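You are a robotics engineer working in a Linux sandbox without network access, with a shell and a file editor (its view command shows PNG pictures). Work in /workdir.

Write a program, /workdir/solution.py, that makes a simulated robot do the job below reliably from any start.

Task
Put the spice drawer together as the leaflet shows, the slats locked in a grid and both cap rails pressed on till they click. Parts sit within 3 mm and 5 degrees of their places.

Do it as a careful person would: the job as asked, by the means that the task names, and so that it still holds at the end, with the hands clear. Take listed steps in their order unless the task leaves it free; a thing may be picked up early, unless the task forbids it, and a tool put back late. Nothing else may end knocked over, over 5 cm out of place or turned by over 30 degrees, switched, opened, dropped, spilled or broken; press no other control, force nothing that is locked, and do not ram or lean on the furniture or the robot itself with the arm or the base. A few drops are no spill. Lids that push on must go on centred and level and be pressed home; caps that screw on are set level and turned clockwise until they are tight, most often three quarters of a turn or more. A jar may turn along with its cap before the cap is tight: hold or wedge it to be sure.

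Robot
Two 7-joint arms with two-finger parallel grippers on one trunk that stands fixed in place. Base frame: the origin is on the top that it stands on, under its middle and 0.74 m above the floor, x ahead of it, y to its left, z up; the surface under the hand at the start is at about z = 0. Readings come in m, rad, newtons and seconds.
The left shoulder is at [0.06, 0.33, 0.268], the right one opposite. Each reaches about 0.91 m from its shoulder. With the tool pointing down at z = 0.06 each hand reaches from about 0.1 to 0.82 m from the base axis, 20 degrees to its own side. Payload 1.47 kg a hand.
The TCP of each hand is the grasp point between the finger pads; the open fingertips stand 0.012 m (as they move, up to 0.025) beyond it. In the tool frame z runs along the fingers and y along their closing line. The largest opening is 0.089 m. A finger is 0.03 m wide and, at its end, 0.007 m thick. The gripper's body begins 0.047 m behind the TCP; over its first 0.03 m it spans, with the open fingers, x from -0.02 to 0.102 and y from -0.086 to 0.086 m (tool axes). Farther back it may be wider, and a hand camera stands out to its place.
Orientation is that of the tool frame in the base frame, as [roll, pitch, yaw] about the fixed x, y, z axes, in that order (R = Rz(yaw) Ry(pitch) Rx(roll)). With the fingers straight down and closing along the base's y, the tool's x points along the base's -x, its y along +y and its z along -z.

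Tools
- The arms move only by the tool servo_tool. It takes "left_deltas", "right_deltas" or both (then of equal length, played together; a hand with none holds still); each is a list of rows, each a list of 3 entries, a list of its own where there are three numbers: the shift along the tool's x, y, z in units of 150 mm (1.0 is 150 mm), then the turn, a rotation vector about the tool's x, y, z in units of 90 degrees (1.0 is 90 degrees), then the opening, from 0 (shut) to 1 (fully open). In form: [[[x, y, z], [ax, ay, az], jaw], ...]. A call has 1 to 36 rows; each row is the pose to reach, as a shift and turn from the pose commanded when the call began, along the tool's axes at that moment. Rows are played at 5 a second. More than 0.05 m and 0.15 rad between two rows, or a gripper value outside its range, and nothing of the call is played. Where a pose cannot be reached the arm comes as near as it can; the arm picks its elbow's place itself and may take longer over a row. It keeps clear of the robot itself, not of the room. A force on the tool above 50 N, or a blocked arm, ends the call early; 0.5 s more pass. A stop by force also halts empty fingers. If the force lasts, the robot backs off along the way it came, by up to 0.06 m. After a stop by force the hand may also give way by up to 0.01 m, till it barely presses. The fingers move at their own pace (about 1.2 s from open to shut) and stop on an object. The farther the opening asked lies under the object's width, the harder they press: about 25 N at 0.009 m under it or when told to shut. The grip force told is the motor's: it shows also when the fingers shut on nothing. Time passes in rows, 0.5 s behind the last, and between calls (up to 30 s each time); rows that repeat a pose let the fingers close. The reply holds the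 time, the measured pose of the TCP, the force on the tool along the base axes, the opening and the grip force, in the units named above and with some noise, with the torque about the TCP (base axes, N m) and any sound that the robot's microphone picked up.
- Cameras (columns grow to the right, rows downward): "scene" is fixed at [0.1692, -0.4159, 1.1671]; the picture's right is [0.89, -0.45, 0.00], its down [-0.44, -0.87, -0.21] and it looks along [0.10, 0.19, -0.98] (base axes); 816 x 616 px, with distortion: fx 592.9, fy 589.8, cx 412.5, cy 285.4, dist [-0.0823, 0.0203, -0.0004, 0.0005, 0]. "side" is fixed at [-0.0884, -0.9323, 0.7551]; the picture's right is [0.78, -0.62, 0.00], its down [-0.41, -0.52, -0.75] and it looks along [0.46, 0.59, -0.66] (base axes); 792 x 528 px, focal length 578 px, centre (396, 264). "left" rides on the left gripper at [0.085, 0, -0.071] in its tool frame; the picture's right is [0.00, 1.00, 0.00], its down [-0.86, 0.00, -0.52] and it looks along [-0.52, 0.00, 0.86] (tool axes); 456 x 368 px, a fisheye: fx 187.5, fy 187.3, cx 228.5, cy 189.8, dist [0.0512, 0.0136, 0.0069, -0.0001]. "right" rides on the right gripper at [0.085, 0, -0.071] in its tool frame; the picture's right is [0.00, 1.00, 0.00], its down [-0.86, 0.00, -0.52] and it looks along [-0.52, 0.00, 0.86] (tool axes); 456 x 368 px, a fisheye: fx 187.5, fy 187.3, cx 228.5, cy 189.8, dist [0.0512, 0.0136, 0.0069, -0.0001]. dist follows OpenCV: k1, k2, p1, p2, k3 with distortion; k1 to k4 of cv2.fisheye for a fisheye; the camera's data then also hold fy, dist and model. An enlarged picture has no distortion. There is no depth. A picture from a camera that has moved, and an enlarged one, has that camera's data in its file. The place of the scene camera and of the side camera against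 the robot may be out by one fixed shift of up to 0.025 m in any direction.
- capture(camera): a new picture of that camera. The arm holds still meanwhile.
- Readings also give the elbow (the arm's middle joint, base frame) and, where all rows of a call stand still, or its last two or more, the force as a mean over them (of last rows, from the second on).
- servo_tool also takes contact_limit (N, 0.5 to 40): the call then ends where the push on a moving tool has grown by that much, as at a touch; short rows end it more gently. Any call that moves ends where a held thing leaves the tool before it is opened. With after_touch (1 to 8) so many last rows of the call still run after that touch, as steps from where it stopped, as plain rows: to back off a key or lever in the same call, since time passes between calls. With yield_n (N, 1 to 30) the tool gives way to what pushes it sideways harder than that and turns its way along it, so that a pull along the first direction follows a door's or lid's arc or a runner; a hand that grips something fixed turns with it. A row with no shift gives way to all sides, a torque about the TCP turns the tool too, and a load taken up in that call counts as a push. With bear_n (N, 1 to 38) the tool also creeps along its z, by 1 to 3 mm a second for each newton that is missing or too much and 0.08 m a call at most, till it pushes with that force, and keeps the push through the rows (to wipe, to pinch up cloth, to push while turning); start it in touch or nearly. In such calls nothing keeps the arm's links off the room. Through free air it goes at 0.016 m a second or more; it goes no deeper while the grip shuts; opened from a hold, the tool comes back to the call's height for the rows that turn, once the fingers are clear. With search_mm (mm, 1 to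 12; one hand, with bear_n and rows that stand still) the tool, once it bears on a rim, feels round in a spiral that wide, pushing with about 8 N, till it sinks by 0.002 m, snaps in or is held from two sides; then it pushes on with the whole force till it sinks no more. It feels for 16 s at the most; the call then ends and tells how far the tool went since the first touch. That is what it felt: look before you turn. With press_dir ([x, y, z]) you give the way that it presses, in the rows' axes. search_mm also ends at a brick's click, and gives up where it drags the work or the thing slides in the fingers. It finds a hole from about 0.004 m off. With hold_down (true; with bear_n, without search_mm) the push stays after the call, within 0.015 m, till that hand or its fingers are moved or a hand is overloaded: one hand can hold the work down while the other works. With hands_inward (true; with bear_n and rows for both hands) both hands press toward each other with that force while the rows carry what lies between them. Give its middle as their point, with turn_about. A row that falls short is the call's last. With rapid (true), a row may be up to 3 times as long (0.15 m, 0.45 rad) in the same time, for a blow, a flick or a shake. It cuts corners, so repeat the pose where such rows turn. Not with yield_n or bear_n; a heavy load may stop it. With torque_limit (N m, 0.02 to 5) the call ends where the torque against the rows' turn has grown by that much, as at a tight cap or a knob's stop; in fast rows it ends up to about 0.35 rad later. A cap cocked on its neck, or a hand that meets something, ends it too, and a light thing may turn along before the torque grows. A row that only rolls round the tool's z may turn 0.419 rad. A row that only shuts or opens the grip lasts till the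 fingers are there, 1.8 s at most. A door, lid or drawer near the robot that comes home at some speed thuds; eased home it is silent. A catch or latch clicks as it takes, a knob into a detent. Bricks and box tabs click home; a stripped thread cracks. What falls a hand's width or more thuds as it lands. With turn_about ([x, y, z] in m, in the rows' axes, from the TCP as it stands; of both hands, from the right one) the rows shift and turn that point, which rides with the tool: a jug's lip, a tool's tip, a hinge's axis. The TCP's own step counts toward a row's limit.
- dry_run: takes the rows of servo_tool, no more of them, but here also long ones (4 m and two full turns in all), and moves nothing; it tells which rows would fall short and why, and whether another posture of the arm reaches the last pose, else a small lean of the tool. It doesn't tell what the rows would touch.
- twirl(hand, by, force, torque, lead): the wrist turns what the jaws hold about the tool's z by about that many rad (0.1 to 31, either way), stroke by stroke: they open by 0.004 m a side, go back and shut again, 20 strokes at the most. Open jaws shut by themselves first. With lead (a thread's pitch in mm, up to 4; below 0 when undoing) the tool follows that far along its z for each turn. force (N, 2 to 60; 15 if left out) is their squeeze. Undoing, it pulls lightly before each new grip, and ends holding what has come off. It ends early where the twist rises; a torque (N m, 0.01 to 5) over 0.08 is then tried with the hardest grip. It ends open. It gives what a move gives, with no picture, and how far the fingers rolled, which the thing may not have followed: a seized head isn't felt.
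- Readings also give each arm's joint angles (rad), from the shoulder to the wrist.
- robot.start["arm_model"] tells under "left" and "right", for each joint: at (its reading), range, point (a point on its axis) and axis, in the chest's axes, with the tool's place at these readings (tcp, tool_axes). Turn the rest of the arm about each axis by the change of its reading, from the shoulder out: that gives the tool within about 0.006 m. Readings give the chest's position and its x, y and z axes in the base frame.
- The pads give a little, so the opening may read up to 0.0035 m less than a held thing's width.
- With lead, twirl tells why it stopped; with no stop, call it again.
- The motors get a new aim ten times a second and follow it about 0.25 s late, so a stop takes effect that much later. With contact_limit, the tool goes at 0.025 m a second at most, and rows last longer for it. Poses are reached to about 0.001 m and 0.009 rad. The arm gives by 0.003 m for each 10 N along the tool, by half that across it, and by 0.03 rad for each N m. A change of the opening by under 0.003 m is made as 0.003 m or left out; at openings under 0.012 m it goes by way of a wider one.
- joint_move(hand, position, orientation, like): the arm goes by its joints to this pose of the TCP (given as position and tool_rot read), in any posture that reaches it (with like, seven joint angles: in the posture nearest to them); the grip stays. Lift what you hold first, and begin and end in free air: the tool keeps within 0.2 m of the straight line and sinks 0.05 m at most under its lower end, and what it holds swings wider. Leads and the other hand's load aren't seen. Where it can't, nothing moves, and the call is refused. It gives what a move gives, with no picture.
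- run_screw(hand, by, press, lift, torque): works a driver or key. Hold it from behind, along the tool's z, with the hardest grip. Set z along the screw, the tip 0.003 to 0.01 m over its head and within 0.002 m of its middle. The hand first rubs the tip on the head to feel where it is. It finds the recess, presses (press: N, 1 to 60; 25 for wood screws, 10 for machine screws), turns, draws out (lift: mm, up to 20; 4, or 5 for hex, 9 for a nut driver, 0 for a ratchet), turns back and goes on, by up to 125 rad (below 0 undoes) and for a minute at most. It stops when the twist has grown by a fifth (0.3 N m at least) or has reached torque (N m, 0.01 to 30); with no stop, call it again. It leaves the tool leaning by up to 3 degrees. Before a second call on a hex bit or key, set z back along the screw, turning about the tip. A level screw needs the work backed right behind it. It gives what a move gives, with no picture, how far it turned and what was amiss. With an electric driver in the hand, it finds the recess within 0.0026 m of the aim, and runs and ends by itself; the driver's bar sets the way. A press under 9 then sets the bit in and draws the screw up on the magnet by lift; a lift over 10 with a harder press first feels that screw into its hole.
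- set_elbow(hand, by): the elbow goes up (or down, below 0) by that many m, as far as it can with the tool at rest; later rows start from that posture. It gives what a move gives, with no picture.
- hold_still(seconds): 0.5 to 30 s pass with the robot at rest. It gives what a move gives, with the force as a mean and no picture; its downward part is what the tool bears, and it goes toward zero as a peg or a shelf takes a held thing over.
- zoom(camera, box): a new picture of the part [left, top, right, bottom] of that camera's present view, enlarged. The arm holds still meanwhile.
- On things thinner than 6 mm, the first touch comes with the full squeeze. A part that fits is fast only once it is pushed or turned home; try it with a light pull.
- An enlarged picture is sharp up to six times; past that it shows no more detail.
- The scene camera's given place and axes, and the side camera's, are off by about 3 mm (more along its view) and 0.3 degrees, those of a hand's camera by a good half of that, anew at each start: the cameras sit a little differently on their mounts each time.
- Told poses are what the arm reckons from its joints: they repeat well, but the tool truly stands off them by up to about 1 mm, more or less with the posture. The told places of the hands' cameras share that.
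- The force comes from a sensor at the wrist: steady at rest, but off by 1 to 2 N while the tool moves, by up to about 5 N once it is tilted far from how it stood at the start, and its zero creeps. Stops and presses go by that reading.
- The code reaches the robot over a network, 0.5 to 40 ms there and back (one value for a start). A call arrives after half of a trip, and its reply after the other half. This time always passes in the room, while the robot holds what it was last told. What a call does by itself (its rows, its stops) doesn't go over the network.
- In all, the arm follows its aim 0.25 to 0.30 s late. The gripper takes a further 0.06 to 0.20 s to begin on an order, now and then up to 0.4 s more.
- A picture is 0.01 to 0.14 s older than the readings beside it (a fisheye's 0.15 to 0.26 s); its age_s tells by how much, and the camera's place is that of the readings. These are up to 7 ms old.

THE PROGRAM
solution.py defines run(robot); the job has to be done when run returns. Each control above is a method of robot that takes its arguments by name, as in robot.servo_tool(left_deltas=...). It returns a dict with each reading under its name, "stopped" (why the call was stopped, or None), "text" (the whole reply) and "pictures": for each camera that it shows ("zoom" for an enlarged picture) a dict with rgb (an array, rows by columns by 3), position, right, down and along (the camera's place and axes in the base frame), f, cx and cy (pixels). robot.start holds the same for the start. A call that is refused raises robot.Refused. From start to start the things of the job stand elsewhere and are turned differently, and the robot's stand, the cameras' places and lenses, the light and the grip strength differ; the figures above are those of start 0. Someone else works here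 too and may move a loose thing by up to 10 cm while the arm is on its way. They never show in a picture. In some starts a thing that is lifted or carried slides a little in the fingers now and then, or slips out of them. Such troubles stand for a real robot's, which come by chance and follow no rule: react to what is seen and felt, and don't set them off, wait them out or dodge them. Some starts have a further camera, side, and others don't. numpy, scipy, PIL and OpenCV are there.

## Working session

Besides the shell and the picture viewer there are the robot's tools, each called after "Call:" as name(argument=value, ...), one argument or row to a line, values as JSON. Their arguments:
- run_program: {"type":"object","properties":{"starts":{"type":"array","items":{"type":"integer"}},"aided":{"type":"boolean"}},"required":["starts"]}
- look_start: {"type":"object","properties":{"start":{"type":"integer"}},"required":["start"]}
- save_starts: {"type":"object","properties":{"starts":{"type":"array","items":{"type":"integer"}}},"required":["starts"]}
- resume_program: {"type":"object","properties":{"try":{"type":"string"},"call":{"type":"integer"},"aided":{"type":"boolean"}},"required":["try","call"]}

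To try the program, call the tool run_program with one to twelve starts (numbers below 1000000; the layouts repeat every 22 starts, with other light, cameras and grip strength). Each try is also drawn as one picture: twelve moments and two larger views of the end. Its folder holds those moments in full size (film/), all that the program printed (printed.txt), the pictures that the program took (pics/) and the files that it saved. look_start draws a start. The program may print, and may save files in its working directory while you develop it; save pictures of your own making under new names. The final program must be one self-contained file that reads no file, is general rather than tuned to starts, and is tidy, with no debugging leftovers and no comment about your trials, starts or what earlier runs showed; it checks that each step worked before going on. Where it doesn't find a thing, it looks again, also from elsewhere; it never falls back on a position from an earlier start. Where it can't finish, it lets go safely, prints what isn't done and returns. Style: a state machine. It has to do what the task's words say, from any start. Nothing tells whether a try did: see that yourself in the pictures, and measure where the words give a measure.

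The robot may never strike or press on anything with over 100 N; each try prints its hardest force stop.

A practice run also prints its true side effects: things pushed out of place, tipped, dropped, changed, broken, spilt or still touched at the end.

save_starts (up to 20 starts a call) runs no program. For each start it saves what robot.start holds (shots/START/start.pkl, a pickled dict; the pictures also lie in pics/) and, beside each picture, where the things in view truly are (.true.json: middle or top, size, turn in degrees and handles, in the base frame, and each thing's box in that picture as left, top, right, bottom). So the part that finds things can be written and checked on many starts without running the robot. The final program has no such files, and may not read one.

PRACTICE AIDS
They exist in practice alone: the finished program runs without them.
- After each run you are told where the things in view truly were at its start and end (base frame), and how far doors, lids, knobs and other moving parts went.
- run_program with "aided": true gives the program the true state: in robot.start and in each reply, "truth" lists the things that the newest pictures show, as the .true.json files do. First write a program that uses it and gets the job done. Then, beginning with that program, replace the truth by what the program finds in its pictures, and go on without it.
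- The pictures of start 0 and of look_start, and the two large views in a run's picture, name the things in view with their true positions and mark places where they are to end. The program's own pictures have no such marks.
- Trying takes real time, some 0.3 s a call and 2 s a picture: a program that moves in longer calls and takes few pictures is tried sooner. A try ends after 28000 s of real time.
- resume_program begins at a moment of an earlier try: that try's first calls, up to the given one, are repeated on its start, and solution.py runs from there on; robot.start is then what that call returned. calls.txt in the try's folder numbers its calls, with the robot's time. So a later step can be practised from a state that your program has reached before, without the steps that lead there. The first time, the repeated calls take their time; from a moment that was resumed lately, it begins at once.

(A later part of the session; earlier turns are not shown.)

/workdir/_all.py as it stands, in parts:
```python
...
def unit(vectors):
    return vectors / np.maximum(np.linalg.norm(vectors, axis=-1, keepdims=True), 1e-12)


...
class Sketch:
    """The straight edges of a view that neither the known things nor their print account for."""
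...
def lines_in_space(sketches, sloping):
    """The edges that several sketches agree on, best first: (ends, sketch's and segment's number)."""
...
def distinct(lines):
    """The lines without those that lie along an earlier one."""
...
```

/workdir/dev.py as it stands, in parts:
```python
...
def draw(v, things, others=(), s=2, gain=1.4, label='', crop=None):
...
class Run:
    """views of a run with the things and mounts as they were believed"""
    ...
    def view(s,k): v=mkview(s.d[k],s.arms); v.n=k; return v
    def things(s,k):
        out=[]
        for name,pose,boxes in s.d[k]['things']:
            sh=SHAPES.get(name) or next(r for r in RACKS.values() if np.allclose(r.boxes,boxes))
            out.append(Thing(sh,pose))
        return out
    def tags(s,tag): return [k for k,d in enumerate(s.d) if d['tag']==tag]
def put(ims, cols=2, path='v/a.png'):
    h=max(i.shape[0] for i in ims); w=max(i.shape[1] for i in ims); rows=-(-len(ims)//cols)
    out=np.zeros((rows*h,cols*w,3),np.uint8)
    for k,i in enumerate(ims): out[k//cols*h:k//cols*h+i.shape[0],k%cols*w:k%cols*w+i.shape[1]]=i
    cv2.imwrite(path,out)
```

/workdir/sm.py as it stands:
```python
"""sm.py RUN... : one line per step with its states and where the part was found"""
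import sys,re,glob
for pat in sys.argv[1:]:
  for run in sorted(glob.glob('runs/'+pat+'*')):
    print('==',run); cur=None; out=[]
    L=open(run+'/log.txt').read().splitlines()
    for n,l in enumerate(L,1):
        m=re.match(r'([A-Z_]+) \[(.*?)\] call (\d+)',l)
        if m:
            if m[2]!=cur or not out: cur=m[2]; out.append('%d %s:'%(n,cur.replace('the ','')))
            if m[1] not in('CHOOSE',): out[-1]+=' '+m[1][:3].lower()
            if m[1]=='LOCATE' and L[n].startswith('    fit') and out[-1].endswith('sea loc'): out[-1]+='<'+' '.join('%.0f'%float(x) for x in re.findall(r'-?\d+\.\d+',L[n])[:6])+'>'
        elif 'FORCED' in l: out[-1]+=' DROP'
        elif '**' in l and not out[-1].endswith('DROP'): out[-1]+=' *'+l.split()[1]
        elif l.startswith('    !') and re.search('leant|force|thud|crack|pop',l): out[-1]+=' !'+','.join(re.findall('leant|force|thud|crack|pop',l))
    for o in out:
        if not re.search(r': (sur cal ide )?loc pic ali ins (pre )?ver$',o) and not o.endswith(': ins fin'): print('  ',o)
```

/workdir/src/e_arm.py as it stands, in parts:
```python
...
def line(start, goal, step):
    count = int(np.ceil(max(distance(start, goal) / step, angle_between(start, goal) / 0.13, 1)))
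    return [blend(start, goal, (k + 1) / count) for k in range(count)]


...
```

Call:
run_program(
  starts=[2,4,6,7,9,11],
)

```text
start 2: the program ran to its end; ended at 506 s after 227 calls; force stops 0; side effects: none; picture: runs/023_start2/film.png
truly, at the start (base frame, m): drawer back panel middle [0.33, 0.025, 0.04], turned -180.0 degrees; spice drawer front middle [0.33, -0.499, 0.055], turned 0.0 degrees; short divider slat middle [0.33, 0.078, 0.032], turned 0.0 degrees; short divider slat middle [0.33, 0.126, 0.032], turned 0.0 degrees; short divider slat middle [0.33, 0.174, 0.032], turned 0.0 degrees; long divider slat middle [0.33, -0.385, 0.032], turned 0.0 degrees; long divider slat middle [0.33, -0.433, 0.032], turned 0.0 degrees; cap rail middle [0.262, 0.3, 0.007], turned -105.0 degrees; cap rail middle [0.255, -0.632, 0.007], turned -112.0 degrees; drawer frame middle [0.315, -0.18, 0.046], turned -90.0 degrees; drawer leaflet middle [0.585, -0.238, 0.133], turned -91.0 degrees
truly, at the end (base frame, m): drawer back panel middle [0.328, 0.047, 0.043], turned 180.0 degrees; spice drawer front middle [0.33, -0.499, 0.055], turned 0.0 degrees; short divider slat middle [0.33, 0.079, 0.032], turned 0.0 degrees; short divider slat middle [0.33, 0.126, 0.032], turned 0.0 degrees; short divider slat middle [0.33, 0.174, 0.032], turned 0.0 degrees; long divider slat middle [0.33, -0.385, 0.032], turned 0.0 degrees; long divider slat middle [0.33, -0.433, 0.032], turned 0.0 degrees; cap rail middle [0.262, 0.3, 0.007], turned -105.0 degrees; cap rail middle [0.255, -0.632, 0.007], turned -112.0 degrees
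Not done: the back panel, the front, the right short slat, the middle short slat, the left short slat, the far long slat, the near long slat, the right cap rail, the left cap rail
extra {'choose': -9, 'locate': -8, 'pick': -8, 'align': -8, 'DROPPED': 1, 'search': 6} t=506 cpu=103

start 4: the program ran to its end; ended at 642 s after 310 calls; force stops 0; side effects: none; picture: runs/023_start4/film.png
truly, at the start (base frame, m): drawer back panel middle [0.33, 0.025, 0.04], turned -180.0 degrees; spice drawer front middle [0.33, -0.499, 0.055], turned 0.0 degrees; short divider slat middle [0.33, 0.078, 0.032], turned 0.0 degrees; short divider slat middle [0.33, 0.126, 0.032], turned 0.0 degrees; short divider slat middle [0.33, 0.174, 0.032], turned 0.0 degrees; long divider slat middle [0.33, -0.385, 0.032], turned 0.0 degrees; long divider slat middle [0.33, -0.433, 0.032], turned 0.0 degrees; cap rail middle [0.291, 0.315, 0.007], turned 123.0 degrees; cap rail middle [0.414, -0.619, 0.007], turned 93.0 degrees; drawer leaflet middle [0.59, -0.154, 0.133], turned -93.0 degrees; drawer frame middle [0.315, -0.18, 0.046], turned -90.0 degrees
truly, at the end (base frame, m): drawer back panel middle [0.42, -0.182, 0.043], turned 90.0 degrees; spice drawer front middle [0.328, -0.467, 0.05], turned 1.0 degrees; short divider slat middle [0.33, 0.078, 0.032], turned 0.0 degrees; short divider slat middle [0.33, 0.126, 0.032], turned 0.0 degrees; short divider slat middle [0.33, 0.174, 0.032], turned 0.0 degrees; long divider slat middle [0.33, -0.385, 0.032], turned 0.0 degrees; long divider slat middle [0.33, -0.431, 0.032], turned 0.0 degrees; cap rail middle [0.291, 0.315, 0.007], turned 123.0 degrees; cap rail middle [0.414, -0.619, 0.007],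 turned 93.0 degrees
Not done: the front, the right short slat, the middle short slat, the left short slat, the far long slat, the near long slat, the right cap rail, the left cap rail
extra {'choose': -8, 'locate': -6, 'pick': -6, 'align': -6, 'DROPPED': 2, 'search': 7, 'hand_over': 1, 'insert': -8, 'verify': -8} t=642 cpu=92

start 6: the program ran to its end; ended at 266 s after 109 calls; force stops 0; side effects: none; picture: runs/023_start6/film.png
truly, at the start (base frame, m): drawer back panel middle [0.33, 0.025, 0.04], turned 180.0 degrees; spice drawer front middle [0.33, -0.499, 0.055], turned 0.0 degrees; short divider slat middle [0.33, 0.078, 0.032], turned 0.0 degrees; short divider slat middle [0.33, 0.126, 0.032], turned 0.0 degrees; short divider slat middle [0.33, 0.174, 0.032], turned 0.0 degrees; long divider slat middle [0.33, -0.385, 0.032], turned 0.0 degrees; long divider slat middle [0.33, -0.433, 0.032], turned 0.0 degrees; cap rail middle [0.383, 0.297, 0.007], turned 116.0 degrees; cap rail middle [0.316, -0.663, 0.007], turned -70.0 degrees; drawer frame middle [0.315, -0.18, 0.046], turned -90.0 degrees; drawer leaflet middle [0.605, -0.186, 0.133], turned -87.0 degrees
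truly, at the end (base frame, m): drawer back panel middle [0.361, -0.004, 0.027], turned 180.0 degrees; spice drawer front middle [0.33, -0.499, 0.055], turned 0.0 degrees; short divider slat middle [0.33, 0.078, 0.032], turned 0.0 degrees; short divider slat middle [0.33, 0.126, 0.032], turned 0.0 degrees; short divider slat middle [0.33, 0.174, 0.032], turned 0.0 degrees; long divider slat middle [0.33, -0.385, 0.032], turned 0.0 degrees; long divider slat middle [0.33, -0.433, 0.032], turned 0.0 degrees; cap rail middle [0.383, 0.297, 0.007], turned 116.0 degrees; cap rail middle [0.316, -0.663, 0.007], turned -70.0 degrees
Not done: the back panel, the front, the right short slat, the middle short slat, the left short slat, the far long slat, the near long slat, the right cap rail, the left cap rail
extra {'choose': -9, 'locate': -6, 'pick': -8, 'align': -8, 'DROPPED': 1, 'search': 2} t=266 cpu=41

start 7: the program ran to its end; ended at 492 s after 227 calls; force stops 0; side effects: none; picture: runs/023_start7/film.png
truly, at the start (base frame, m): drawer back panel middle [0.33, 0.025, 0.04], turned -180.0 degrees; spice drawer front middle [0.33, -0.499, 0.055], turned 0.0 degrees; short divider slat middle [0.33, 0.078, 0.032], turned 0.0 degrees; short divider slat middle [0.33, 0.126, 0.032], turned 0.0 degrees; short divider slat middle [0.33, 0.174, 0.032], turned 0.0 degrees; long divider slat middle [0.33, -0.385, 0.032], turned 0.0 degrees; long divider slat middle [0.33, -0.433, 0.032], turned 0.0 degrees; cap rail middle [0.245, 0.27, 0.007], turned 85.0 degrees; cap rail middle [0.261, -0.637, 0.007], turned 87.0 degrees; drawer leaflet middle [0.591, -0.107, 0.133], turned -88.0 degrees; drawer frame middle [0.315, -0.18, 0.046],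 turned -90.0 degrees
truly, at the end (base frame, m): drawer back panel middle [0.343, 0.051, 0.046], turned -177.0 degrees; spice drawer front middle [0.33, -0.499, 0.055], turned 0.0 degrees; short divider slat middle [0.33, 0.079, 0.032], turned 0.0 degrees; short divider slat middle [0.33, 0.126, 0.032], turned 0.0 degrees; short divider slat middle [0.33, 0.174, 0.032], turned 0.0 degrees; long divider slat middle [0.33, -0.385, 0.032], turned 0.0 degrees; long divider slat middle [0.33, -0.433, 0.032], turned 0.0 degrees; cap rail middle [0.245, 0.27, 0.007], turned 85.0 degrees; cap rail middle [0.261, -0.637, 0.007], turned 87.0 degrees
Not done: the back panel, the front, the right short slat, the middle short slat, the left short slat, the far long slat, the near long slat, the right cap rail, the left cap rail
extra {'choose': -9, 'locate': -8, 'pick': -8, 'align': -8, 'DROPPED': 1, 'search': 6} t=492 cpu=75

start 9: the program ran to its end; ended at 493 s after 227 calls; force stops 0; side effects: none; picture: runs/023_start9/film.png
truly, at the start (base frame, m): drawer back panel middle [0.33, 0.025, 0.04], turned 180.0 degrees; spice drawer front middle [0.33, -0.499, 0.055], turned 0.0 degrees; short divider slat middle [0.33, 0.078, 0.032], turned 0.0 degrees; short divider slat middle [0.33, 0.126, 0.032], turned 0.0 degrees; short divider slat middle [0.33, 0.174, 0.032], turned 0.0 degrees; long divider slat middle [0.33, -0.385, 0.032], turned 0.0 degrees; long divider slat middle [0.33, -0.433, 0.032], turned 0.0 degrees; cap rail middle [0.33, 0.326, 0.007], turned -109.0 degrees; cap rail middle [0.255, -0.63, 0.007], turned -98.0 degrees; drawer leaflet middle [0.59, -0.069, 0.133], turned -88.0 degrees; drawer frame middle [0.315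, -0.18, 0.046], turned -90.0 degrees
truly, at the end (base frame, m): drawer back panel middle [0.33, 0.032, 0.029], turned 179.0 degrees; spice drawer front middle [0.33, -0.499, 0.055], turned 0.0 degrees; short divider slat middle [0.33, 0.078, 0.032], turned 0.0 degrees; short divider slat middle [0.33, 0.126, 0.032], turned 0.0 degrees; short divider slat middle [0.33, 0.174, 0.032], turned 0.0 degrees; long divider slat middle [0.33, -0.385, 0.032], turned 0.0 degrees; long divider slat middle [0.33, -0.433, 0.032], turned 0.0 degrees; cap rail middle [0.33, 0.326, 0.007], turned -109.0 degrees; cap rail middle [0.255, -0.63, 0.007], turned -98.0 degrees
Not done: the back panel, the front, the right short slat, the middle short slat, the left short slat, the far long slat, the near long slat, the right cap rail, the left cap rail
extra {'choose': -9, 'locate': -8, 'pick': -8, 'align': -8, 'DROPPED': 1, 'search': 6} t=493 cpu=79

start 11: the program ran to its end; ended at 498 s after 227 calls; force stops 0; side effects: none; picture: runs/023_start11/film.png
truly, at the start (base frame, m): drawer back panel middle [0.33, 0.025, 0.04], turned 180.0 degrees; spice drawer front middle [0.33, -0.499, 0.055], turned 0.0 degrees; short divider slat middle [0.33, 0.078, 0.032], turned 0.0 degrees; short divider slat middle [0.33, 0.126, 0.032], turned 0.0 degrees; short divider slat middle [0.33, 0.174, 0.032], turned 0.0 degrees; long divider slat middle [0.33, -0.385, 0.032], turned 0.0 degrees; long divider slat middle [0.33, -0.433, 0.032], turned 0.0 degrees; cap rail middle [0.386, 0.306, 0.007], turned 57.0 degrees; cap rail middle [0.326, -0.658, 0.007], turned -112.0 degrees; drawer leaflet middle [0.596, -0.235, 0.133], turned -88.0 degrees; drawer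 frame middle [0.315, -0.18, 0.046], turned -90.0 degrees
truly, at the end (base frame, m): drawer back panel middle [0.31, 0.047, 0.043], turned 180.0 degrees; spice drawer front middle [0.33, -0.499, 0.055], turned 0.0 degrees; short divider slat middle [0.33, 0.079, 0.032], turned 0.0 degrees; short divider slat middle [0.33, 0.126, 0.032], turned 0.0 degrees; short divider slat middle [0.33, 0.174, 0.032], turned 0.0 degrees; long divider slat middle [0.33, -0.385, 0.032], turned 0.0 degrees; long divider slat middle [0.33, -0.433, 0.032], turned 0.0 degrees; cap rail middle [0.386, 0.306, 0.007], turned 57.0 degrees; cap rail middle [0.326, -0.658, 0.007], turned -112.0 degrees
Not done: the back panel, the front, the right short slat, the middle short slat, the left short slat, the far long slat, the near long slat, the right cap rail, the left cap rail
extra {'choose': -9, 'locate': -8, 'pick': -8, 'align': -8, 'DROPPED': 1, 'search': 6} t=498 cpu=80
```

```bash
cd /workdir && python sm.py 023
```

```text
== runs/023_start11
   1 back panel: sur cal ide loc pic ali DROP sea sea sea sea sea sea fin
== runs/023_start2
   1 back panel: sur cal ide loc pic ali DROP sea sea sea sea sea sea fin
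== runs/023_start4
   1 back panel: sur cal ide loc pic ali DROP sea loc<344 67 30 -91 0 177> pic han ali ins ver
   71 front: loc pic ali DROP sea sea sea sea sea sea fin
== runs/023_start6
   1 back panel: sur cal ide loc pic ali DROP !thud *Dropped sea loc sea loc fin
== runs/023_start7
   1 back panel: sur cal ide loc pic ali DROP !thud *Dropped sea sea sea sea sea sea fin
== runs/023_start9
   1 back panel: sur cal ide loc pic ali DROP sea sea sea sea sea sea fin
```

```bash
cd /workdir && for s in 2 7 9 11 6; do echo "== $s"; awk '/^SEARCH/{n++} n==1' runs/023_start$s/log.txt | cut -c1-190 | sed 's/step \[[^]]*\]//' | head -24; done; echo == 4;  awk '/^SEARCH/{n++} n==2' runs/023_start4/log.txt | cut -c1-190 | sed 's/step \[[^]]*\]//' | head -24
```

```text
== 2
SEARCH [the back panel] call 65 t=178 cpu=49
    fit frame v23-29 (314.7 -179.4 -0.0 | -0.00 0.00 -0.07)  sup 0.60 end 0.60 n 2724 ev 677
    fit back panel v23-29 (420.9 -180.9 -0.2 | -0.95 0.89 89.48)  sup 0.24 end 0.13 n 1607 ev -173
    fit back panel v23-29 (328.2 27.4 8.1 | 0.11 -0.05 -179.96)  sup 0.32 end 0.28 n 1981 ev -60
    fit back panel v23-29 (263.8 -39.0 -8.5 | 96.84 30.43 -86.08)  sup 0.42 end 0.39 n 1245 ev 81
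    fit back panel v23-29 (264.4 -38.6 -8.5 | 97.00 31.30 -86.09)  sup 0.43 end 0.40 n 1243 ev 94
    fit back panel v23-29 (268.0 -40.0 -3.4 | -98.53 -31.93 93.95)  sup 0.52 end 0.66 n 953 ev 165
    fit back panel v23-29 (198.6 -39.3 -12.1 | -81.43 31.92 -86.08)  sup 0.52 end 0.66 n 942 ev 162
    fit back panel v23-29 (195.0 -38.6 -16.0 | 82.73 -31.62 93.94)  sup 0.43 end 0.41 n 1274 ev 103
    fit back panel v23-29 (270.9 -36.0 -7.3 | 88.74 28.38 -84.29)  sup 0.40 end 0.36 n 1203 ev 57
    fit back panel v23-29 (271.2 -35.3 -7.8 | 88.25 28.91 -84.22)  sup 0.40 end 0.36 n 1208 ev 61
    fit back panel v23-29 (270.3 -42.5 3.5 | 99.79 29.55 -85.31)  sup 0.44 end 0.40 n 1338 ev 123
    fit back panel v23-29 (270.3 -42.1 3.0 | 99.70 30.17 -85.48)  sup 0.45 end 0.41 n 1334 ev 130
    fit back panel v23-29 (270.4 -41.9 2.6 | -99.58 -30.30 94.63)  sup 0.54 end 0.65 n 956 ev 183
    fit back panel v23-29 (201.1 -41.7 -7.3 | -80.36 30.27 -85.44)  sup 0.54 end 0.66 n 953 ev 183
    fit back panel v23-29 (201.0 -41.3 -7.6 | 80.23 -30.37 94.51)  sup 0.44 end 0.40 n 1352 ev 128
    fit back panel v23-29 (184.3 79.4 54.3 | 81.83 -29.58 97.00)  sup 0.29 end 0.29 n 2770 ev -173
    fit back panel v23-29 (177.5 137.3 87.5 | 80.86 -29.72 97.11)  sup 0.27 end 0.27 n 2712 ev -208
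    fit back panel v23-29 (247.2 140.6 98.7 | -99.70 -29.55 97.27)  sup 0.31 end 0.43 n 1536 ev -66
    fit back panel v23-29 (246.8 142.8 91.6 | -98.65 -27.53 96.36)  sup 0.29 end 0.44 n 1557 ev -90
    fit back panel v23-29 (253.3 112.5 85.6 | -96.44 29.29 -85.24)  sup 0.27 end 0.24 n 1495 ev -118
    fit back panel v23-29 (178.5 137.1 77.5 | 78.55 -21.89 98.68)  sup 0.26 end 0.23 n 2776 ev -255
    fit back panel v23-29 (334.7 -43.2 -1.1 | 108.14 28.44 -85.53)  sup 0.42 end 0.42 n 1057 ev 76
    fit back panel v23-29 (336.2 -43.7 1.9 | 108.73 28.76 -85.10)  sup 0.42 end 0.42 n 1145 ev 83
== 7
SEARCH [the back panel] call 65 t=164 cpu=24
    fit frame v23-29 (316.3 -180.1 0.0 | -0.00 -0.00 0.16)  sup 0.62 end 0.61 n 2724 ev 733
    fit back panel v23-29 (421.9 -178.2 2.0 | -0.41 1.88 89.55)  sup 0.25 end 0.16 n 1632 ev -164
    fit back panel v23-29 (334.5 31.2 4.1 | -1.67 -0.22 -178.38)  sup 0.28 end 0.22 n 1929 ev -133
    fit back panel v23-29 (421.0 -36.5 -2.2 | 96.89 25.94 -85.79)  sup 0.41 end 0.45 n 1226 ev 69
    fit back panel v23-29 (420.7 -36.7 -1.8 | 95.77 25.67 -86.00)  sup 0.41 end 0.45 n 1233 ev 70
    fit back panel v23-29 (339.1 123.6 72.0 | -82.13 26.25 -85.52)  sup 0.24 end 0.24 n 1468 ev -155
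    fit back panel v23-29 (341.3 116.2 86.4 | -103.59 30.29 -86.40)  sup 0.25 end 0.22 n 1547 ev -155
    fit back panel v23-29 (338.8 116.6 88.5 | -100.16 27.84 -83.20)  sup 0.27 end 0.34 n 1516 ev -116
    fit back panel v23-29 (337.7 111.4 97.2 | -107.31 30.34 -86.97)  sup 0.26 end 0.27 n 1671 ev -155
    fit back panel v23-29 (338.1 112.2 97.4 | -109.06 29.41 -87.62)  sup 0.25 end 0.28 n 1667 ev -165
    fit back panel v23-29 (340.4 123.0 68.3 | -82.11 26.20 -86.27)  sup 0.23 end 0.19 n 1468 ev -179
    fit back panel v23-29 (335.5 114.6 84.0 | -94.53 30.34 -86.77)  sup 0.26 end 0.26 n 1432 ev -134
    fit back panel v23-29 (420.1 -27.0 -17.5 | 78.42 30.15 -85.77)  sup 0.39 end 0.38 n 1295 ev 47
    fit back panel v23-29 (420.3 -27.5 -16.9 | 79.22 30.19 -85.81)  sup 0.39 end 0.38 n 1290 ev 48
    fit back panel v23-29 (337.8 119.7 85.3 | -96.03 28.44 -89.29)  sup 0.26 end 0.34 n 1442 ev -125
== 9
SEARCH [the back panel] call 65 t=163 cpu=24
    fit frame v23-29 (313.8 -180.6 0.0 | -0.00 0.00 -0.09)  sup 0.65 end 0.64 n 2723 ev 825
    fit back panel v23-29 (419.9 -181.8 1.6 | -1.15 1.30 89.64)  sup 0.22 end 0.13 n 1613 ev -202
    fit back panel v23-29 (328.2 21.5 2.4 | 0.06 -0.38 -179.22)  sup 0.18 end 0.25 n 1987 ev -328
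    fit back panel v23-29 (332.3 88.3 31.9 | -104.41 5.08 -91.31)  sup 0.34 end 0.34 n 1254 ev -11
    fit back panel v23-29 (333.2 89.5 30.8 | -103.85 4.58 -92.10)  sup 0.35 end 0.34 n 1226 ev -4
    fit back panel v23-29 (259.4 64.7 31.7 | 95.27 6.10 -91.30)  sup 0.31 end 0.31 n 2515 ev -93
    fit back panel v23-29 (324.0 -70.2 31.7 | 105.48 -2.45 -91.62)  sup 0.22 end 0.17 n 2623 ev -353
    fit back panel v23-29 (261.5 63.7 32.4 | 96.19 2.10 -92.61)  sup 0.31 end 0.32 n 2435 ev -98
    fit back panel v23-29 (188.2 -67.1 29.9 | -84.78 -4.87 -90.34)  sup 0.31 end 0.31 n 1633 ev -59
    fit back panel v23-29 (184.8 -64.1 8.9 | -83.13 6.58 -92.69)  sup 0.46 end 0.59 n 1344 ev 142
    fit back panel v23-29 (184.3 -63.7 7.5 | -83.31 7.29 -92.91)  sup 0.49 end 0.67 n 1230 ev 177
    fit back panel v23-29 (184.1 -64.0 7.0 | 83.55 -7.62 87.00)  sup 0.37 end 0.31 n 2160 ev 37
    fit back panel v23-29 (253.5 -68.6 14.9 | 96.38 7.56 -92.98)  sup 0.37 end 0.31 n 2152 ev 38
    fit back panel v23-29 (253.6 -68.3 15.3 | -96.58 -7.49 87.04)  sup 0.49 end 0.67 n 1214 ev 175
    fit back panel v23-29 (265.2 136.0 48.7 | -97.20 -4.81 89.40)  sup 0.33 end 0.43 n 1744 ev -30
    fit back panel v23-29 (265.0 136.1 50.5 | -97.64 -4.95 89.74)  sup 0.34 end 0.44 n 1747 ev -20
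    fit back panel v23-29 (258.6 95.3 14.1 | -89.75 2.61 -90.09)  sup 0.37 end 0.66 n 1148 ev 19
    fit back panel v23-29 (258.4 96.7 13.4 | -90.32 1.71 -89.96)  sup 0.39 end 0.77 n 1133 ev 41
    fit back panel v23-29 (184.7 134.3 22.2 | 83.91 -0.41 92.53)  sup 0.26 end 0.23 n 2715 ev -244
    fit back panel v23-29 (259.8 137.3 34.0 | -95.50 -3.52 89.24)  sup 0.29 end 0.31 n 1654 ev -96
== 11
SEARCH [the back panel] call 65 t=158 cpu=17
    fit frame v23-29 (315.0 -179.8 0.0 | -0.00 -0.00 -0.04)  sup 0.63 end 0.62 n 2717 ev 774
    fit back panel v23-29 (420.8 -173.4 1.7 | -1.00 1.40 89.47)  sup 0.22 end 0.14 n 1685 ev -223
    fit back panel v23-29 (326.5 28.4 3.8 | -2.26 0.96 179.91)  sup 0.26 end 0.15 n 1889 ev -165
    fit back panel v23-29 (251.2 -41.4 0.3 | 99.59 31.22 -85.58)  sup 0.43 end 0.43 n 1344 ev 112
    fit back panel v23-29 (250.8 -40.8 -0.8 | 99.40 31.96 -85.86)  sup 0.45 end 0.45 n 1343 ev 130
    fit back panel v23-29 (250.9 -40.8 -1.0 | -99.37 -32.07 94.16)  sup 0.53 end 0.72 n 969 ev 175
    fit back panel v23-29 (181.6 -39.8 -10.5 | -80.59 32.08 -85.86)  sup 0.54 end 0.73 n 960 ev 178
    fit back panel v23-29 (181.5 -39.6 -10.8 | 80.60 -32.16 94.14)  sup 0.45 end 0.44 n 1363 ev 131
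    fit back panel v23-29 (246.8 -42.2 -0.8 | 98.66 24.97 -84.83)  sup 0.37 end 0.40 n 1305 ev 21
    fit back panel v23-29 (246.6 -41.9 -1.4 | 98.39 25.22 -84.88)  sup 0.37 end 0.40 n 1306 ev 23
    fit back panel v23-29 (251.4 -43.5 3.9 | 99.12 29.41 -85.85)  sup 0.42 end 0.42 n 1351 ev 95
    fit back panel v23-29 (251.4 -36.2 6.0 | 99.77 29.68 -85.02)  sup 0.37 end 0.33 n 1391 ev 32
    fit back panel v23-29 (251.6 -43.4 3.5 | -99.29 -29.68 94.28)  sup 0.51 end 0.69 n 975 ev 151
    fit back panel v23-29 (182.3 -43.0 -6.2 | -80.69 29.67 -85.75)  sup 0.51 end 0.69 n 970 ev 150
    fit back panel v23-29 (182.2 -42.7 -6.5 | 80.72 -29.75 94.24)  sup 0.42 end 0.41 n 1374 ev 96
    fit back panel v23-29 (252.4 -45.3 8.3 | 98.82 27.03 -85.47)  sup 0.38 end 0.37 n 1373 ev 42
    fit back panel v23-29 (251.8 -37.6 9.6 | 99.65 27.77 -84.99)  sup 0.36 end 0.32 n 1379 ev 11
    fit back panel v23-29 (163.9 137.5 91.2 | 80.91 -30.54 94.94)  sup 0.24 end 0.22 n 2591 ev -283
    fit back panel v23-29 (256.8 -40.2 11.7 | 101.47 22.64 -80.36)  sup 0.34 end 0.28 n 1335 ev -11
    fit back panel v23-29 (257.0 -39.5 11.5 | 101.67 23.14 -80.18)  sup 0.34 end 0.28 n 1344 ev -13
    fit back panel v23-29 (177.4 21.4 28.2 | 80.07 -31.22 94.80)  sup 0.32 end 0.32 n 2135 ev -65
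    fit back panel v23-29 (253.3 -42.7 10.8 | 101.39 22.66 -82.88)  sup 0.33 end 0.29 n 1349 ev -30
    fit back panel v23-29 (174.7 22.6 23.4 | 79.29 -28.12 95.04)  sup 0.31 end 0.34 n 2133 ev -91
== 6
SEARCH [the back panel] call 65 t=159 cpu=18
    fit frame v23-29 (315.0 -180.1 -0.0 | -0.00 -0.00 -0.10)  sup 0.60 end 0.62 n 2839 ev 710
    fit back panel v23-29 (420.8 -180.6 2.3 | -0.76 1.62 89.35)  sup 0.20 end 0.12 n 1624 ev -239
    fit back panel v23-29 (334.0 36.1 1.7 | -6.06 2.14 -179.45)  sup 0.20 end 0.14 n 1862 ev -281
    fit back panel v23-29 (377.2 28.7 38.6 | -78.49 2.10 0.03)  sup 0.41 end 0.17 n 1606 ev 89
    fit back panel v23-29 (376.7 28.7 38.4 | -76.63 0.99 -0.14)  sup 0.43 end 0.16 n 1591 ev 128
    fit back panel v23-29 (332.1 28.9 38.4 | 79.31 2.90 179.29)  sup 0.29 end 0.16 n 2707 ev -165
    fit back panel v23-29 (372.8 27.7 40.0 | 86.83 -3.38 179.70)  sup 0.32 end 0.21 n 2816 ev -78
    fit back panel v23-29 (349.0 98.5 22.3 | -89.35 12.72 179.28)  sup 0.32 end 0.17 n 1497 ev -43
    fit back panel v23-29 (347.3 98.4 25.9 | -91.96 12.70 179.23)  sup 0.31 end 0.15 n 1568 ev -57
    fit back panel v23-29 (365.6 -26.2 -12.9 | -50.56 -9.14 -2.42)  sup 0.39 end 0.28 n 1379 ev 60
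    fit back panel v23-29 (365.2 -26.0 -12.7 | -50.16 -8.34 -2.34)  sup 0.40 end 0.31 n 1377 ev 67
    fit back panel v23-29 (360.2 22.4 36.9 | -130.22 9.84 -179.09)  sup 0.36 end 0.23 n 1446 ev 9
    fit back panel v23-29 (356.5 22.5 37.8 | -130.79 7.51 -179.47)  sup 0.40 end 0.29 n 1436 ev 69
    fit back panel v23-29 (358.3 26.9 40.2 | 100.78 11.76 -178.68)  sup 0.27 end 0.20 n 2559 ev -201
    fit back panel v23-29 (426.2 -31.7 11.9 | -97.62 4.22 -1.76)  sup 0.44 end 0.42 n 1094 ev 95
    fit back panel v23-29 (426.3 -32.0 9.5 | -96.63 3.48 -1.56)  sup 0.42 end 0.36 n 993 ev 72
    fit back panel v23-29 (428.1 -31.5 11.8 | 94.49 -4.02 178.08)  sup 0.32 end 0.28 n 2253 ev -69
    fit back panel v23-29 (430.0 38.0 5.1 | 84.26 3.97 -1.88)  sup 0.33 end 0.28 n 2243 ev -51
    fit back panel v23-29 (427.7 37.7 2.9 | -84.09 -3.97 178.32)  sup 0.41 end 0.37 n 1021 ev 66
    fit back panel v23-29 (433.7 23.5 49.2 | -130.13 0.19 179.80)  sup 0.56 end 0.48 n 1347 ev 277
    fit back panel v23-29 (361.0 23.7 48.9 | -130.43 0.34 179.80)  sup 0.62 end 0.61 n 1558 ev 422
    fit back panel v23-29 (361.1 23.6 49.1 | 130.14 -0.14 -0.14)  sup 0.67 end 0.69 n 2633 ev 844
    fit back panel v23-29 (361.1 -30.0 3.9 | 49.89 0.13 179.85)  sup 0.67 end 0.69 n 2702 ev 877
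== 4
SEARCH [the front] call 150 t=309 cpu=25
    fit frame v37-43 (315.3 -180.8 0.0 | 0.00 -0.00 -0.11)  sup 0.62 end 0.57 n 2271 ev 617
    fit front v37-43 (203.5 -188.0 5.5 | -7.99 1.53 -90.25)  sup 0.24 end 0.23 n 2697 ev -297
    fit front v37-43 (333.1 -482.9 3.0 | -3.95 -0.53 1.46)  sup 0.19 end 0.14 n 3445 ev -561
    fit front v37-43 (326.6 -418.2 34.6 | -91.49 0.87 -178.64)  sup 0.46 end 0.22 n 1947 ev 220
    fit front v37-43 (329.1 -418.1 34.3 | -91.49 0.64 -178.62)  sup 0.46 end 0.22 n 1947 ev 224
    fit front v37-43 (329.6 -418.1 34.3 | -91.46 -0.19 -178.52)  sup 0.46 end 0.22 n 1947 ev 218
    fit front v37-43 (327.4 -418.1 34.2 | -91.56 0.25 -178.58)  sup 0.47 end 0.22 n 1946 ev 225
    fit front v37-43 (327.4 -430.2 44.1 | -79.29 -0.88 -178.00)  sup 0.36 end 0.12 n 1868 ev 12
    fit front v37-43 (332.8 -432.7 47.0 | -76.78 0.18 -178.52)  sup 0.40 end 0.13 n 1872 ev 86
    fit front v37-43 (326.4 -417.7 30.6 | -91.75 5.24 -178.90)  sup 0.40 end 0.22 n 1933 ev 101
    fit front v37-43 (326.1 -412.0 33.7 | -102.58 2.18 -178.82)  sup 0.56 end 0.31 n 1787 ev 368
    fit front v37-43 (325.8 -431.6 95.3 | 112.62 -0.96 1.32)  sup 0.42 end 0.26 n 3843 ev 269
    fit front v37-43 (325.1 -522.3 67.2 | 77.80 2.33 -179.31)  sup 0.27 end 0.17 n 3887 ev -306
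    fit front v37-43 (328.7 -508.4 10.3 | -76.16 -1.22 1.37)  sup 0.58 end 0.34 n 1730 ev 404
    fit front v37-43 (329.7 -417.6 31.8 | -91.75 3.38 -178.92)  sup 0.43 end 0.22 n 1943 ev 150
    fit front v37-43 (327.5 -418.0 33.7 | -91.57 1.68 -178.75)  sup 0.46 end 0.21 n 1947 ev 209
    fit front v37-43 (324.9 -420.6 38.7 | -91.67 4.61 179.55)  sup 0.37 end 0.19 n 1943 ev 48
    fit front v37-43 (324.1 -418.0 33.8 | -91.52 2.24 -178.79)  sup 0.45 end 0.20 n 1946 ev 185
    fit front v37-43 (324.0 -421.9 39.1 | -89.86 5.02 179.41)  sup 0.36 end 0.17 n 1934 ev 23
    fit front v37-43 (325.5 -421.4 40.1 | -91.24 4.17 179.69)  sup 0.38 end 0.19 n 1945 ev 56
    fit front v37-43 (329.1 -427.7 46.5 | -85.55 0.84 -178.67)  sup 0.43 end 0.14 n 1790 ev 137
    fit front v37-43 (328.9 -427.8 46.6 | -85.37 0.73 -178.65)  sup 0.43 end 0.14 n 1790 ev 136
    fit front v37-43 (298.9 -582.4 3.0 | -73.60 1.07 1.86)  sup 0.36 end 0.15 n 1958 ev 21
```

```bash
cd /workdir && python - <<'E'
from dev import *
ims=[]
for s in (2,7,9,11,6):
    r=Run('runs/023_start%d'%s); ks=r.tags('search')[:7]
    for k in ks[1:6:2]:
        T=r.things(k); im=draw(r.view(k),[],T,s=2,label='%d: %d'%(s,k)); ims.append(im[:620,130:780])
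put(ims,3); im=cv2.imread('v/a.png'); cv2.imwrite('v/a.png',cv2.resize(im,None,fx=0.66,fy=0.66,interpolation=cv2.INTER_AREA))
E
```

```text
(no output)
```

View /workdir/v/a.png

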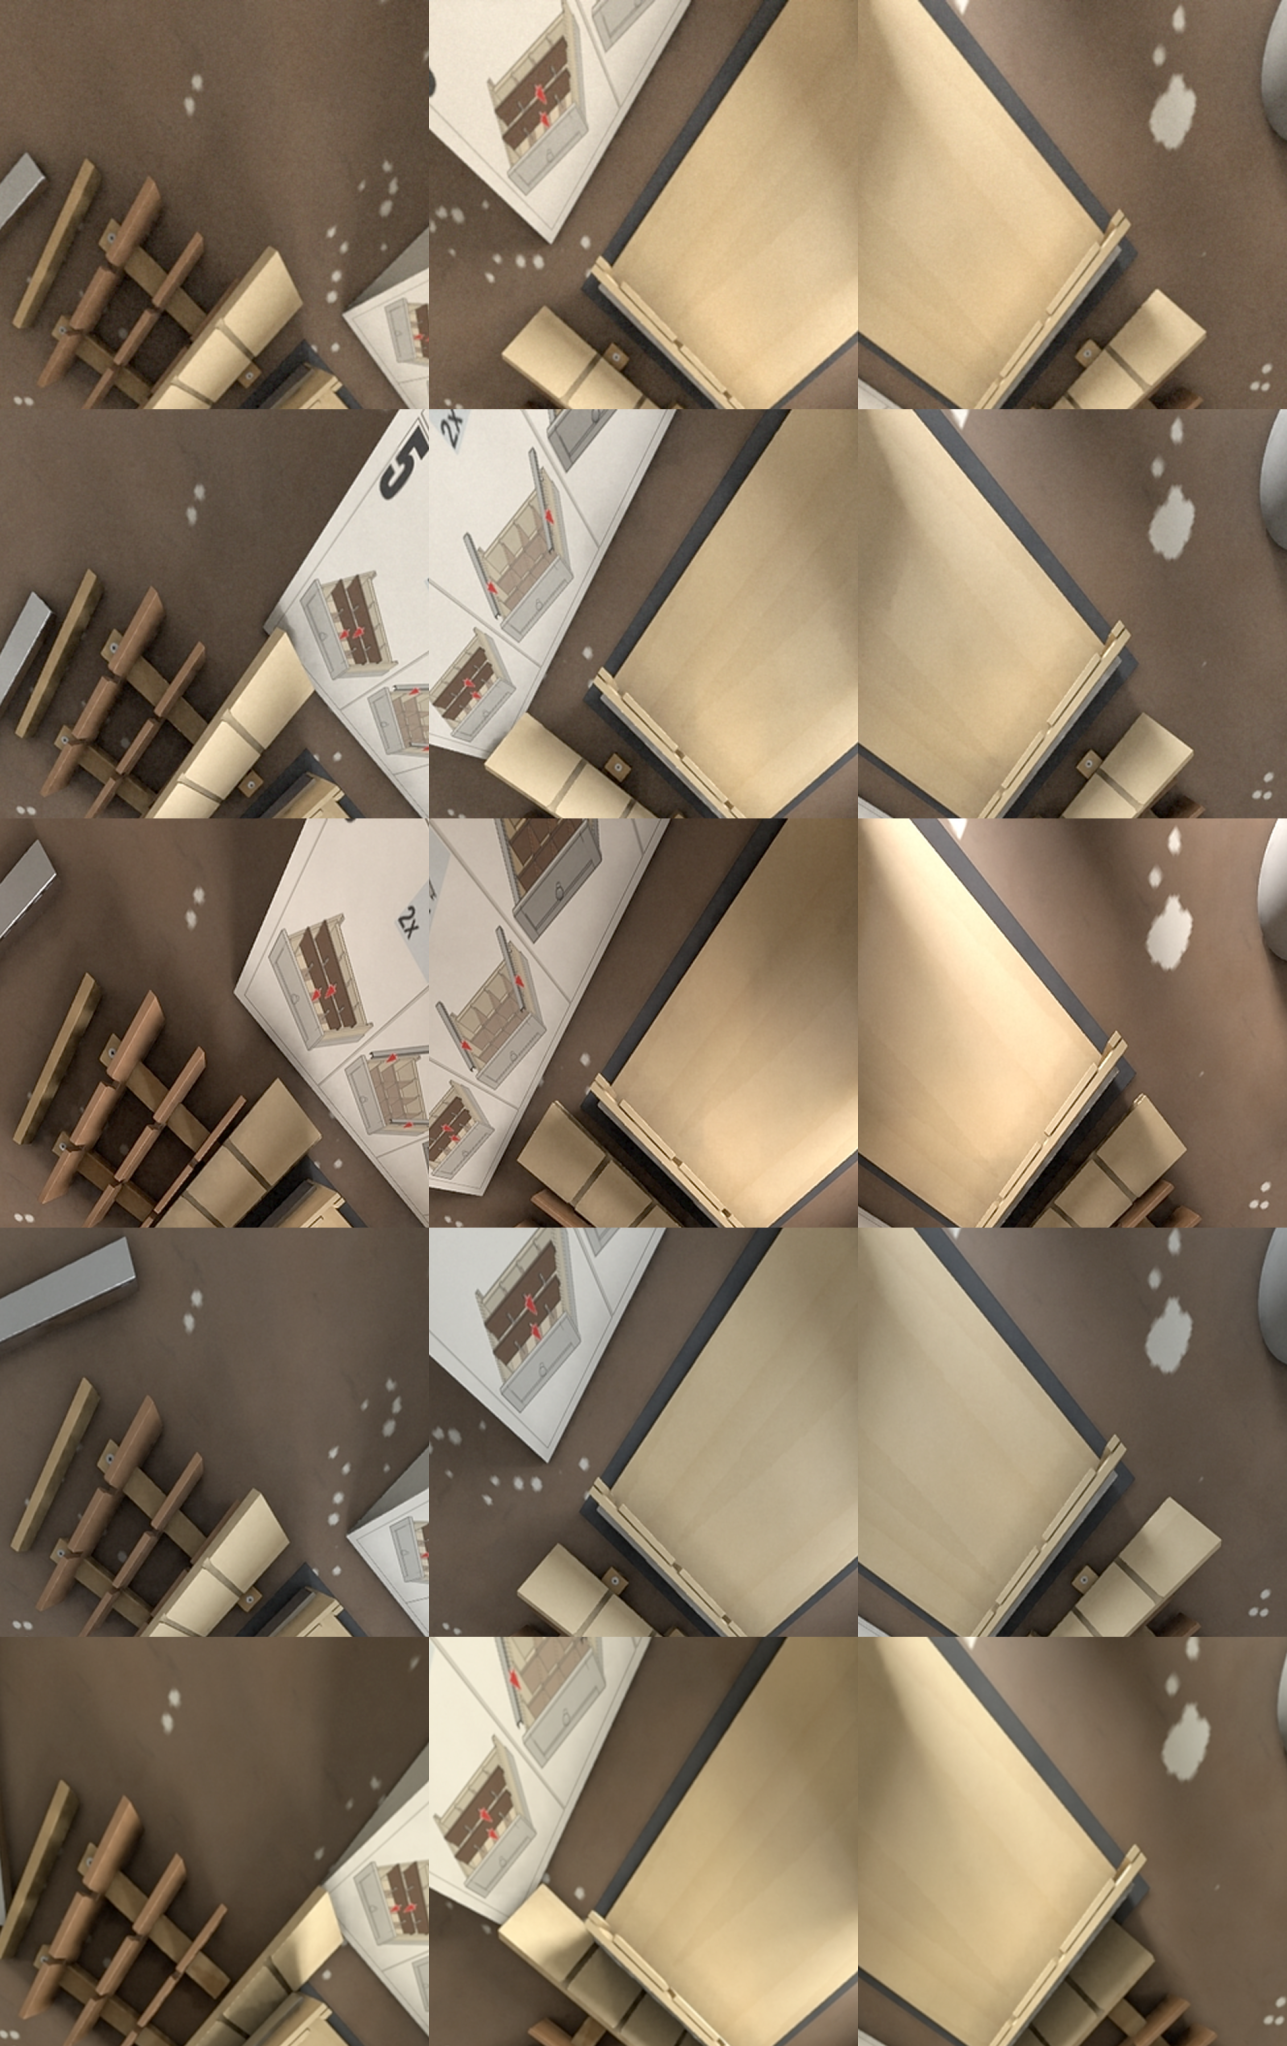

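```bash
cd /workdir && cat > t13.py <<'E'
from dev import *
r=Run('runs/'+sys.argv[1]); k0=int(sys.argv[2]); vs=[r.view(k) for k in range(k0,k0+7)]; T=r.things(k0)
sk=[Sketch(v,T) for v in vs]; t=time.time(); lines=lines_in_space(sk,True); print(len(lines),time.time()-t)
free=distinct([e for e,n,k in lines][:600]); print(len(free))
for e in free[:30]:
    w=e[1]-e[0]; print(np.round(e.mean(0)*1000), 'len %.0f yaw %.0f rise %.0f'%(np.linalg.norm(w)*1000,np.degrees(np.arctan2(w[1],w[0]))%180,np.degrees(np.arcsin(unit(w)[2]))))
ims=[]
for s in sk[:6]:
    im=draw(s.view,[],s=2)
    for seg,f in zip(s.view.segments,s.free): cv2.line(im,tuple(((seg[0]+.5)*2).astype(int)),tuple(((seg[1]+.5)*2).astype(int)),(0,255,0) if f else (0,0,255),1)
    ims.append(im[:760])
put(ims,3); im=cv2.imread('v/a.png'); cv2.imwrite('v/a.png',cv2.resize(im,None,fx=0.7,fy=0.7,interpolation=cv2.INTER_AREA))
E
python t13.py 023_start2 23
```

```text
272 1.0511186122894287
264
[512. 379.  39.] len 205 yaw 149 rise 22
[536. 398.  24.] len 225 yaw 168 rise 9
[328.  19.  24.] len 128 yaw 2 rise -13
[465.  45.  48.] len 62 yaw 85 rise 31
[325.  20.  18.] len 131 yaw 1 rise -7
[192.  46.  48.] len 63 yaw 96 rise -30
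[192.  42.  48.] len 67 yaw 97 rise -25
[229.  18.  30.] len 69 yaw 1 rise -3
[193.  45.  51.] len 62 yaw 93 rise -28
[463.  45.  51.] len 64 yaw 83 rise 30
[464.  45.  51.] len 63 yaw 87 rise 29
[227.  19.  24.] len 72 yaw 179 rise 8
[229.  19.  24.] len 65 yaw 1 rise 0
[228.  18.  27.] len 54 yaw 180 rise -23
[223.  18.  21.] len 60 yaw 180 rise -9
[226.  19.  24.] len 64 yaw 180 rise -17
[225.  18.  21.] len 63 yaw 0 rise 0
[257.  44.  48.] len 54 yaw 94 rise 25
[465.  45.  48.] len 58 yaw 86 rise 21
[225.  18.  27.] len 56 yaw 178 rise -6
[259.  45.  51.] len 58 yaw 96 rise 29
[332.  44.  45.] len 55 yaw 90 rise -29
[228.  18.  27.] len 73 yaw 177 rise 15
[258.  45.  48.] len 54 yaw 91 rise 26
[430.  18.  24.] len 70 yaw 0 rise -3
[332.  46.  48.] len 60 yaw 93 rise -28
[429.  18.  24.] len 63 yaw 180 rise 4
[324.  43.  48.] len 54 yaw 88 rise 29
[325.  45.  48.] len 58 yaw 94 rise 28
[329.  50.  33.] len 63 yaw 93 rise -27
```

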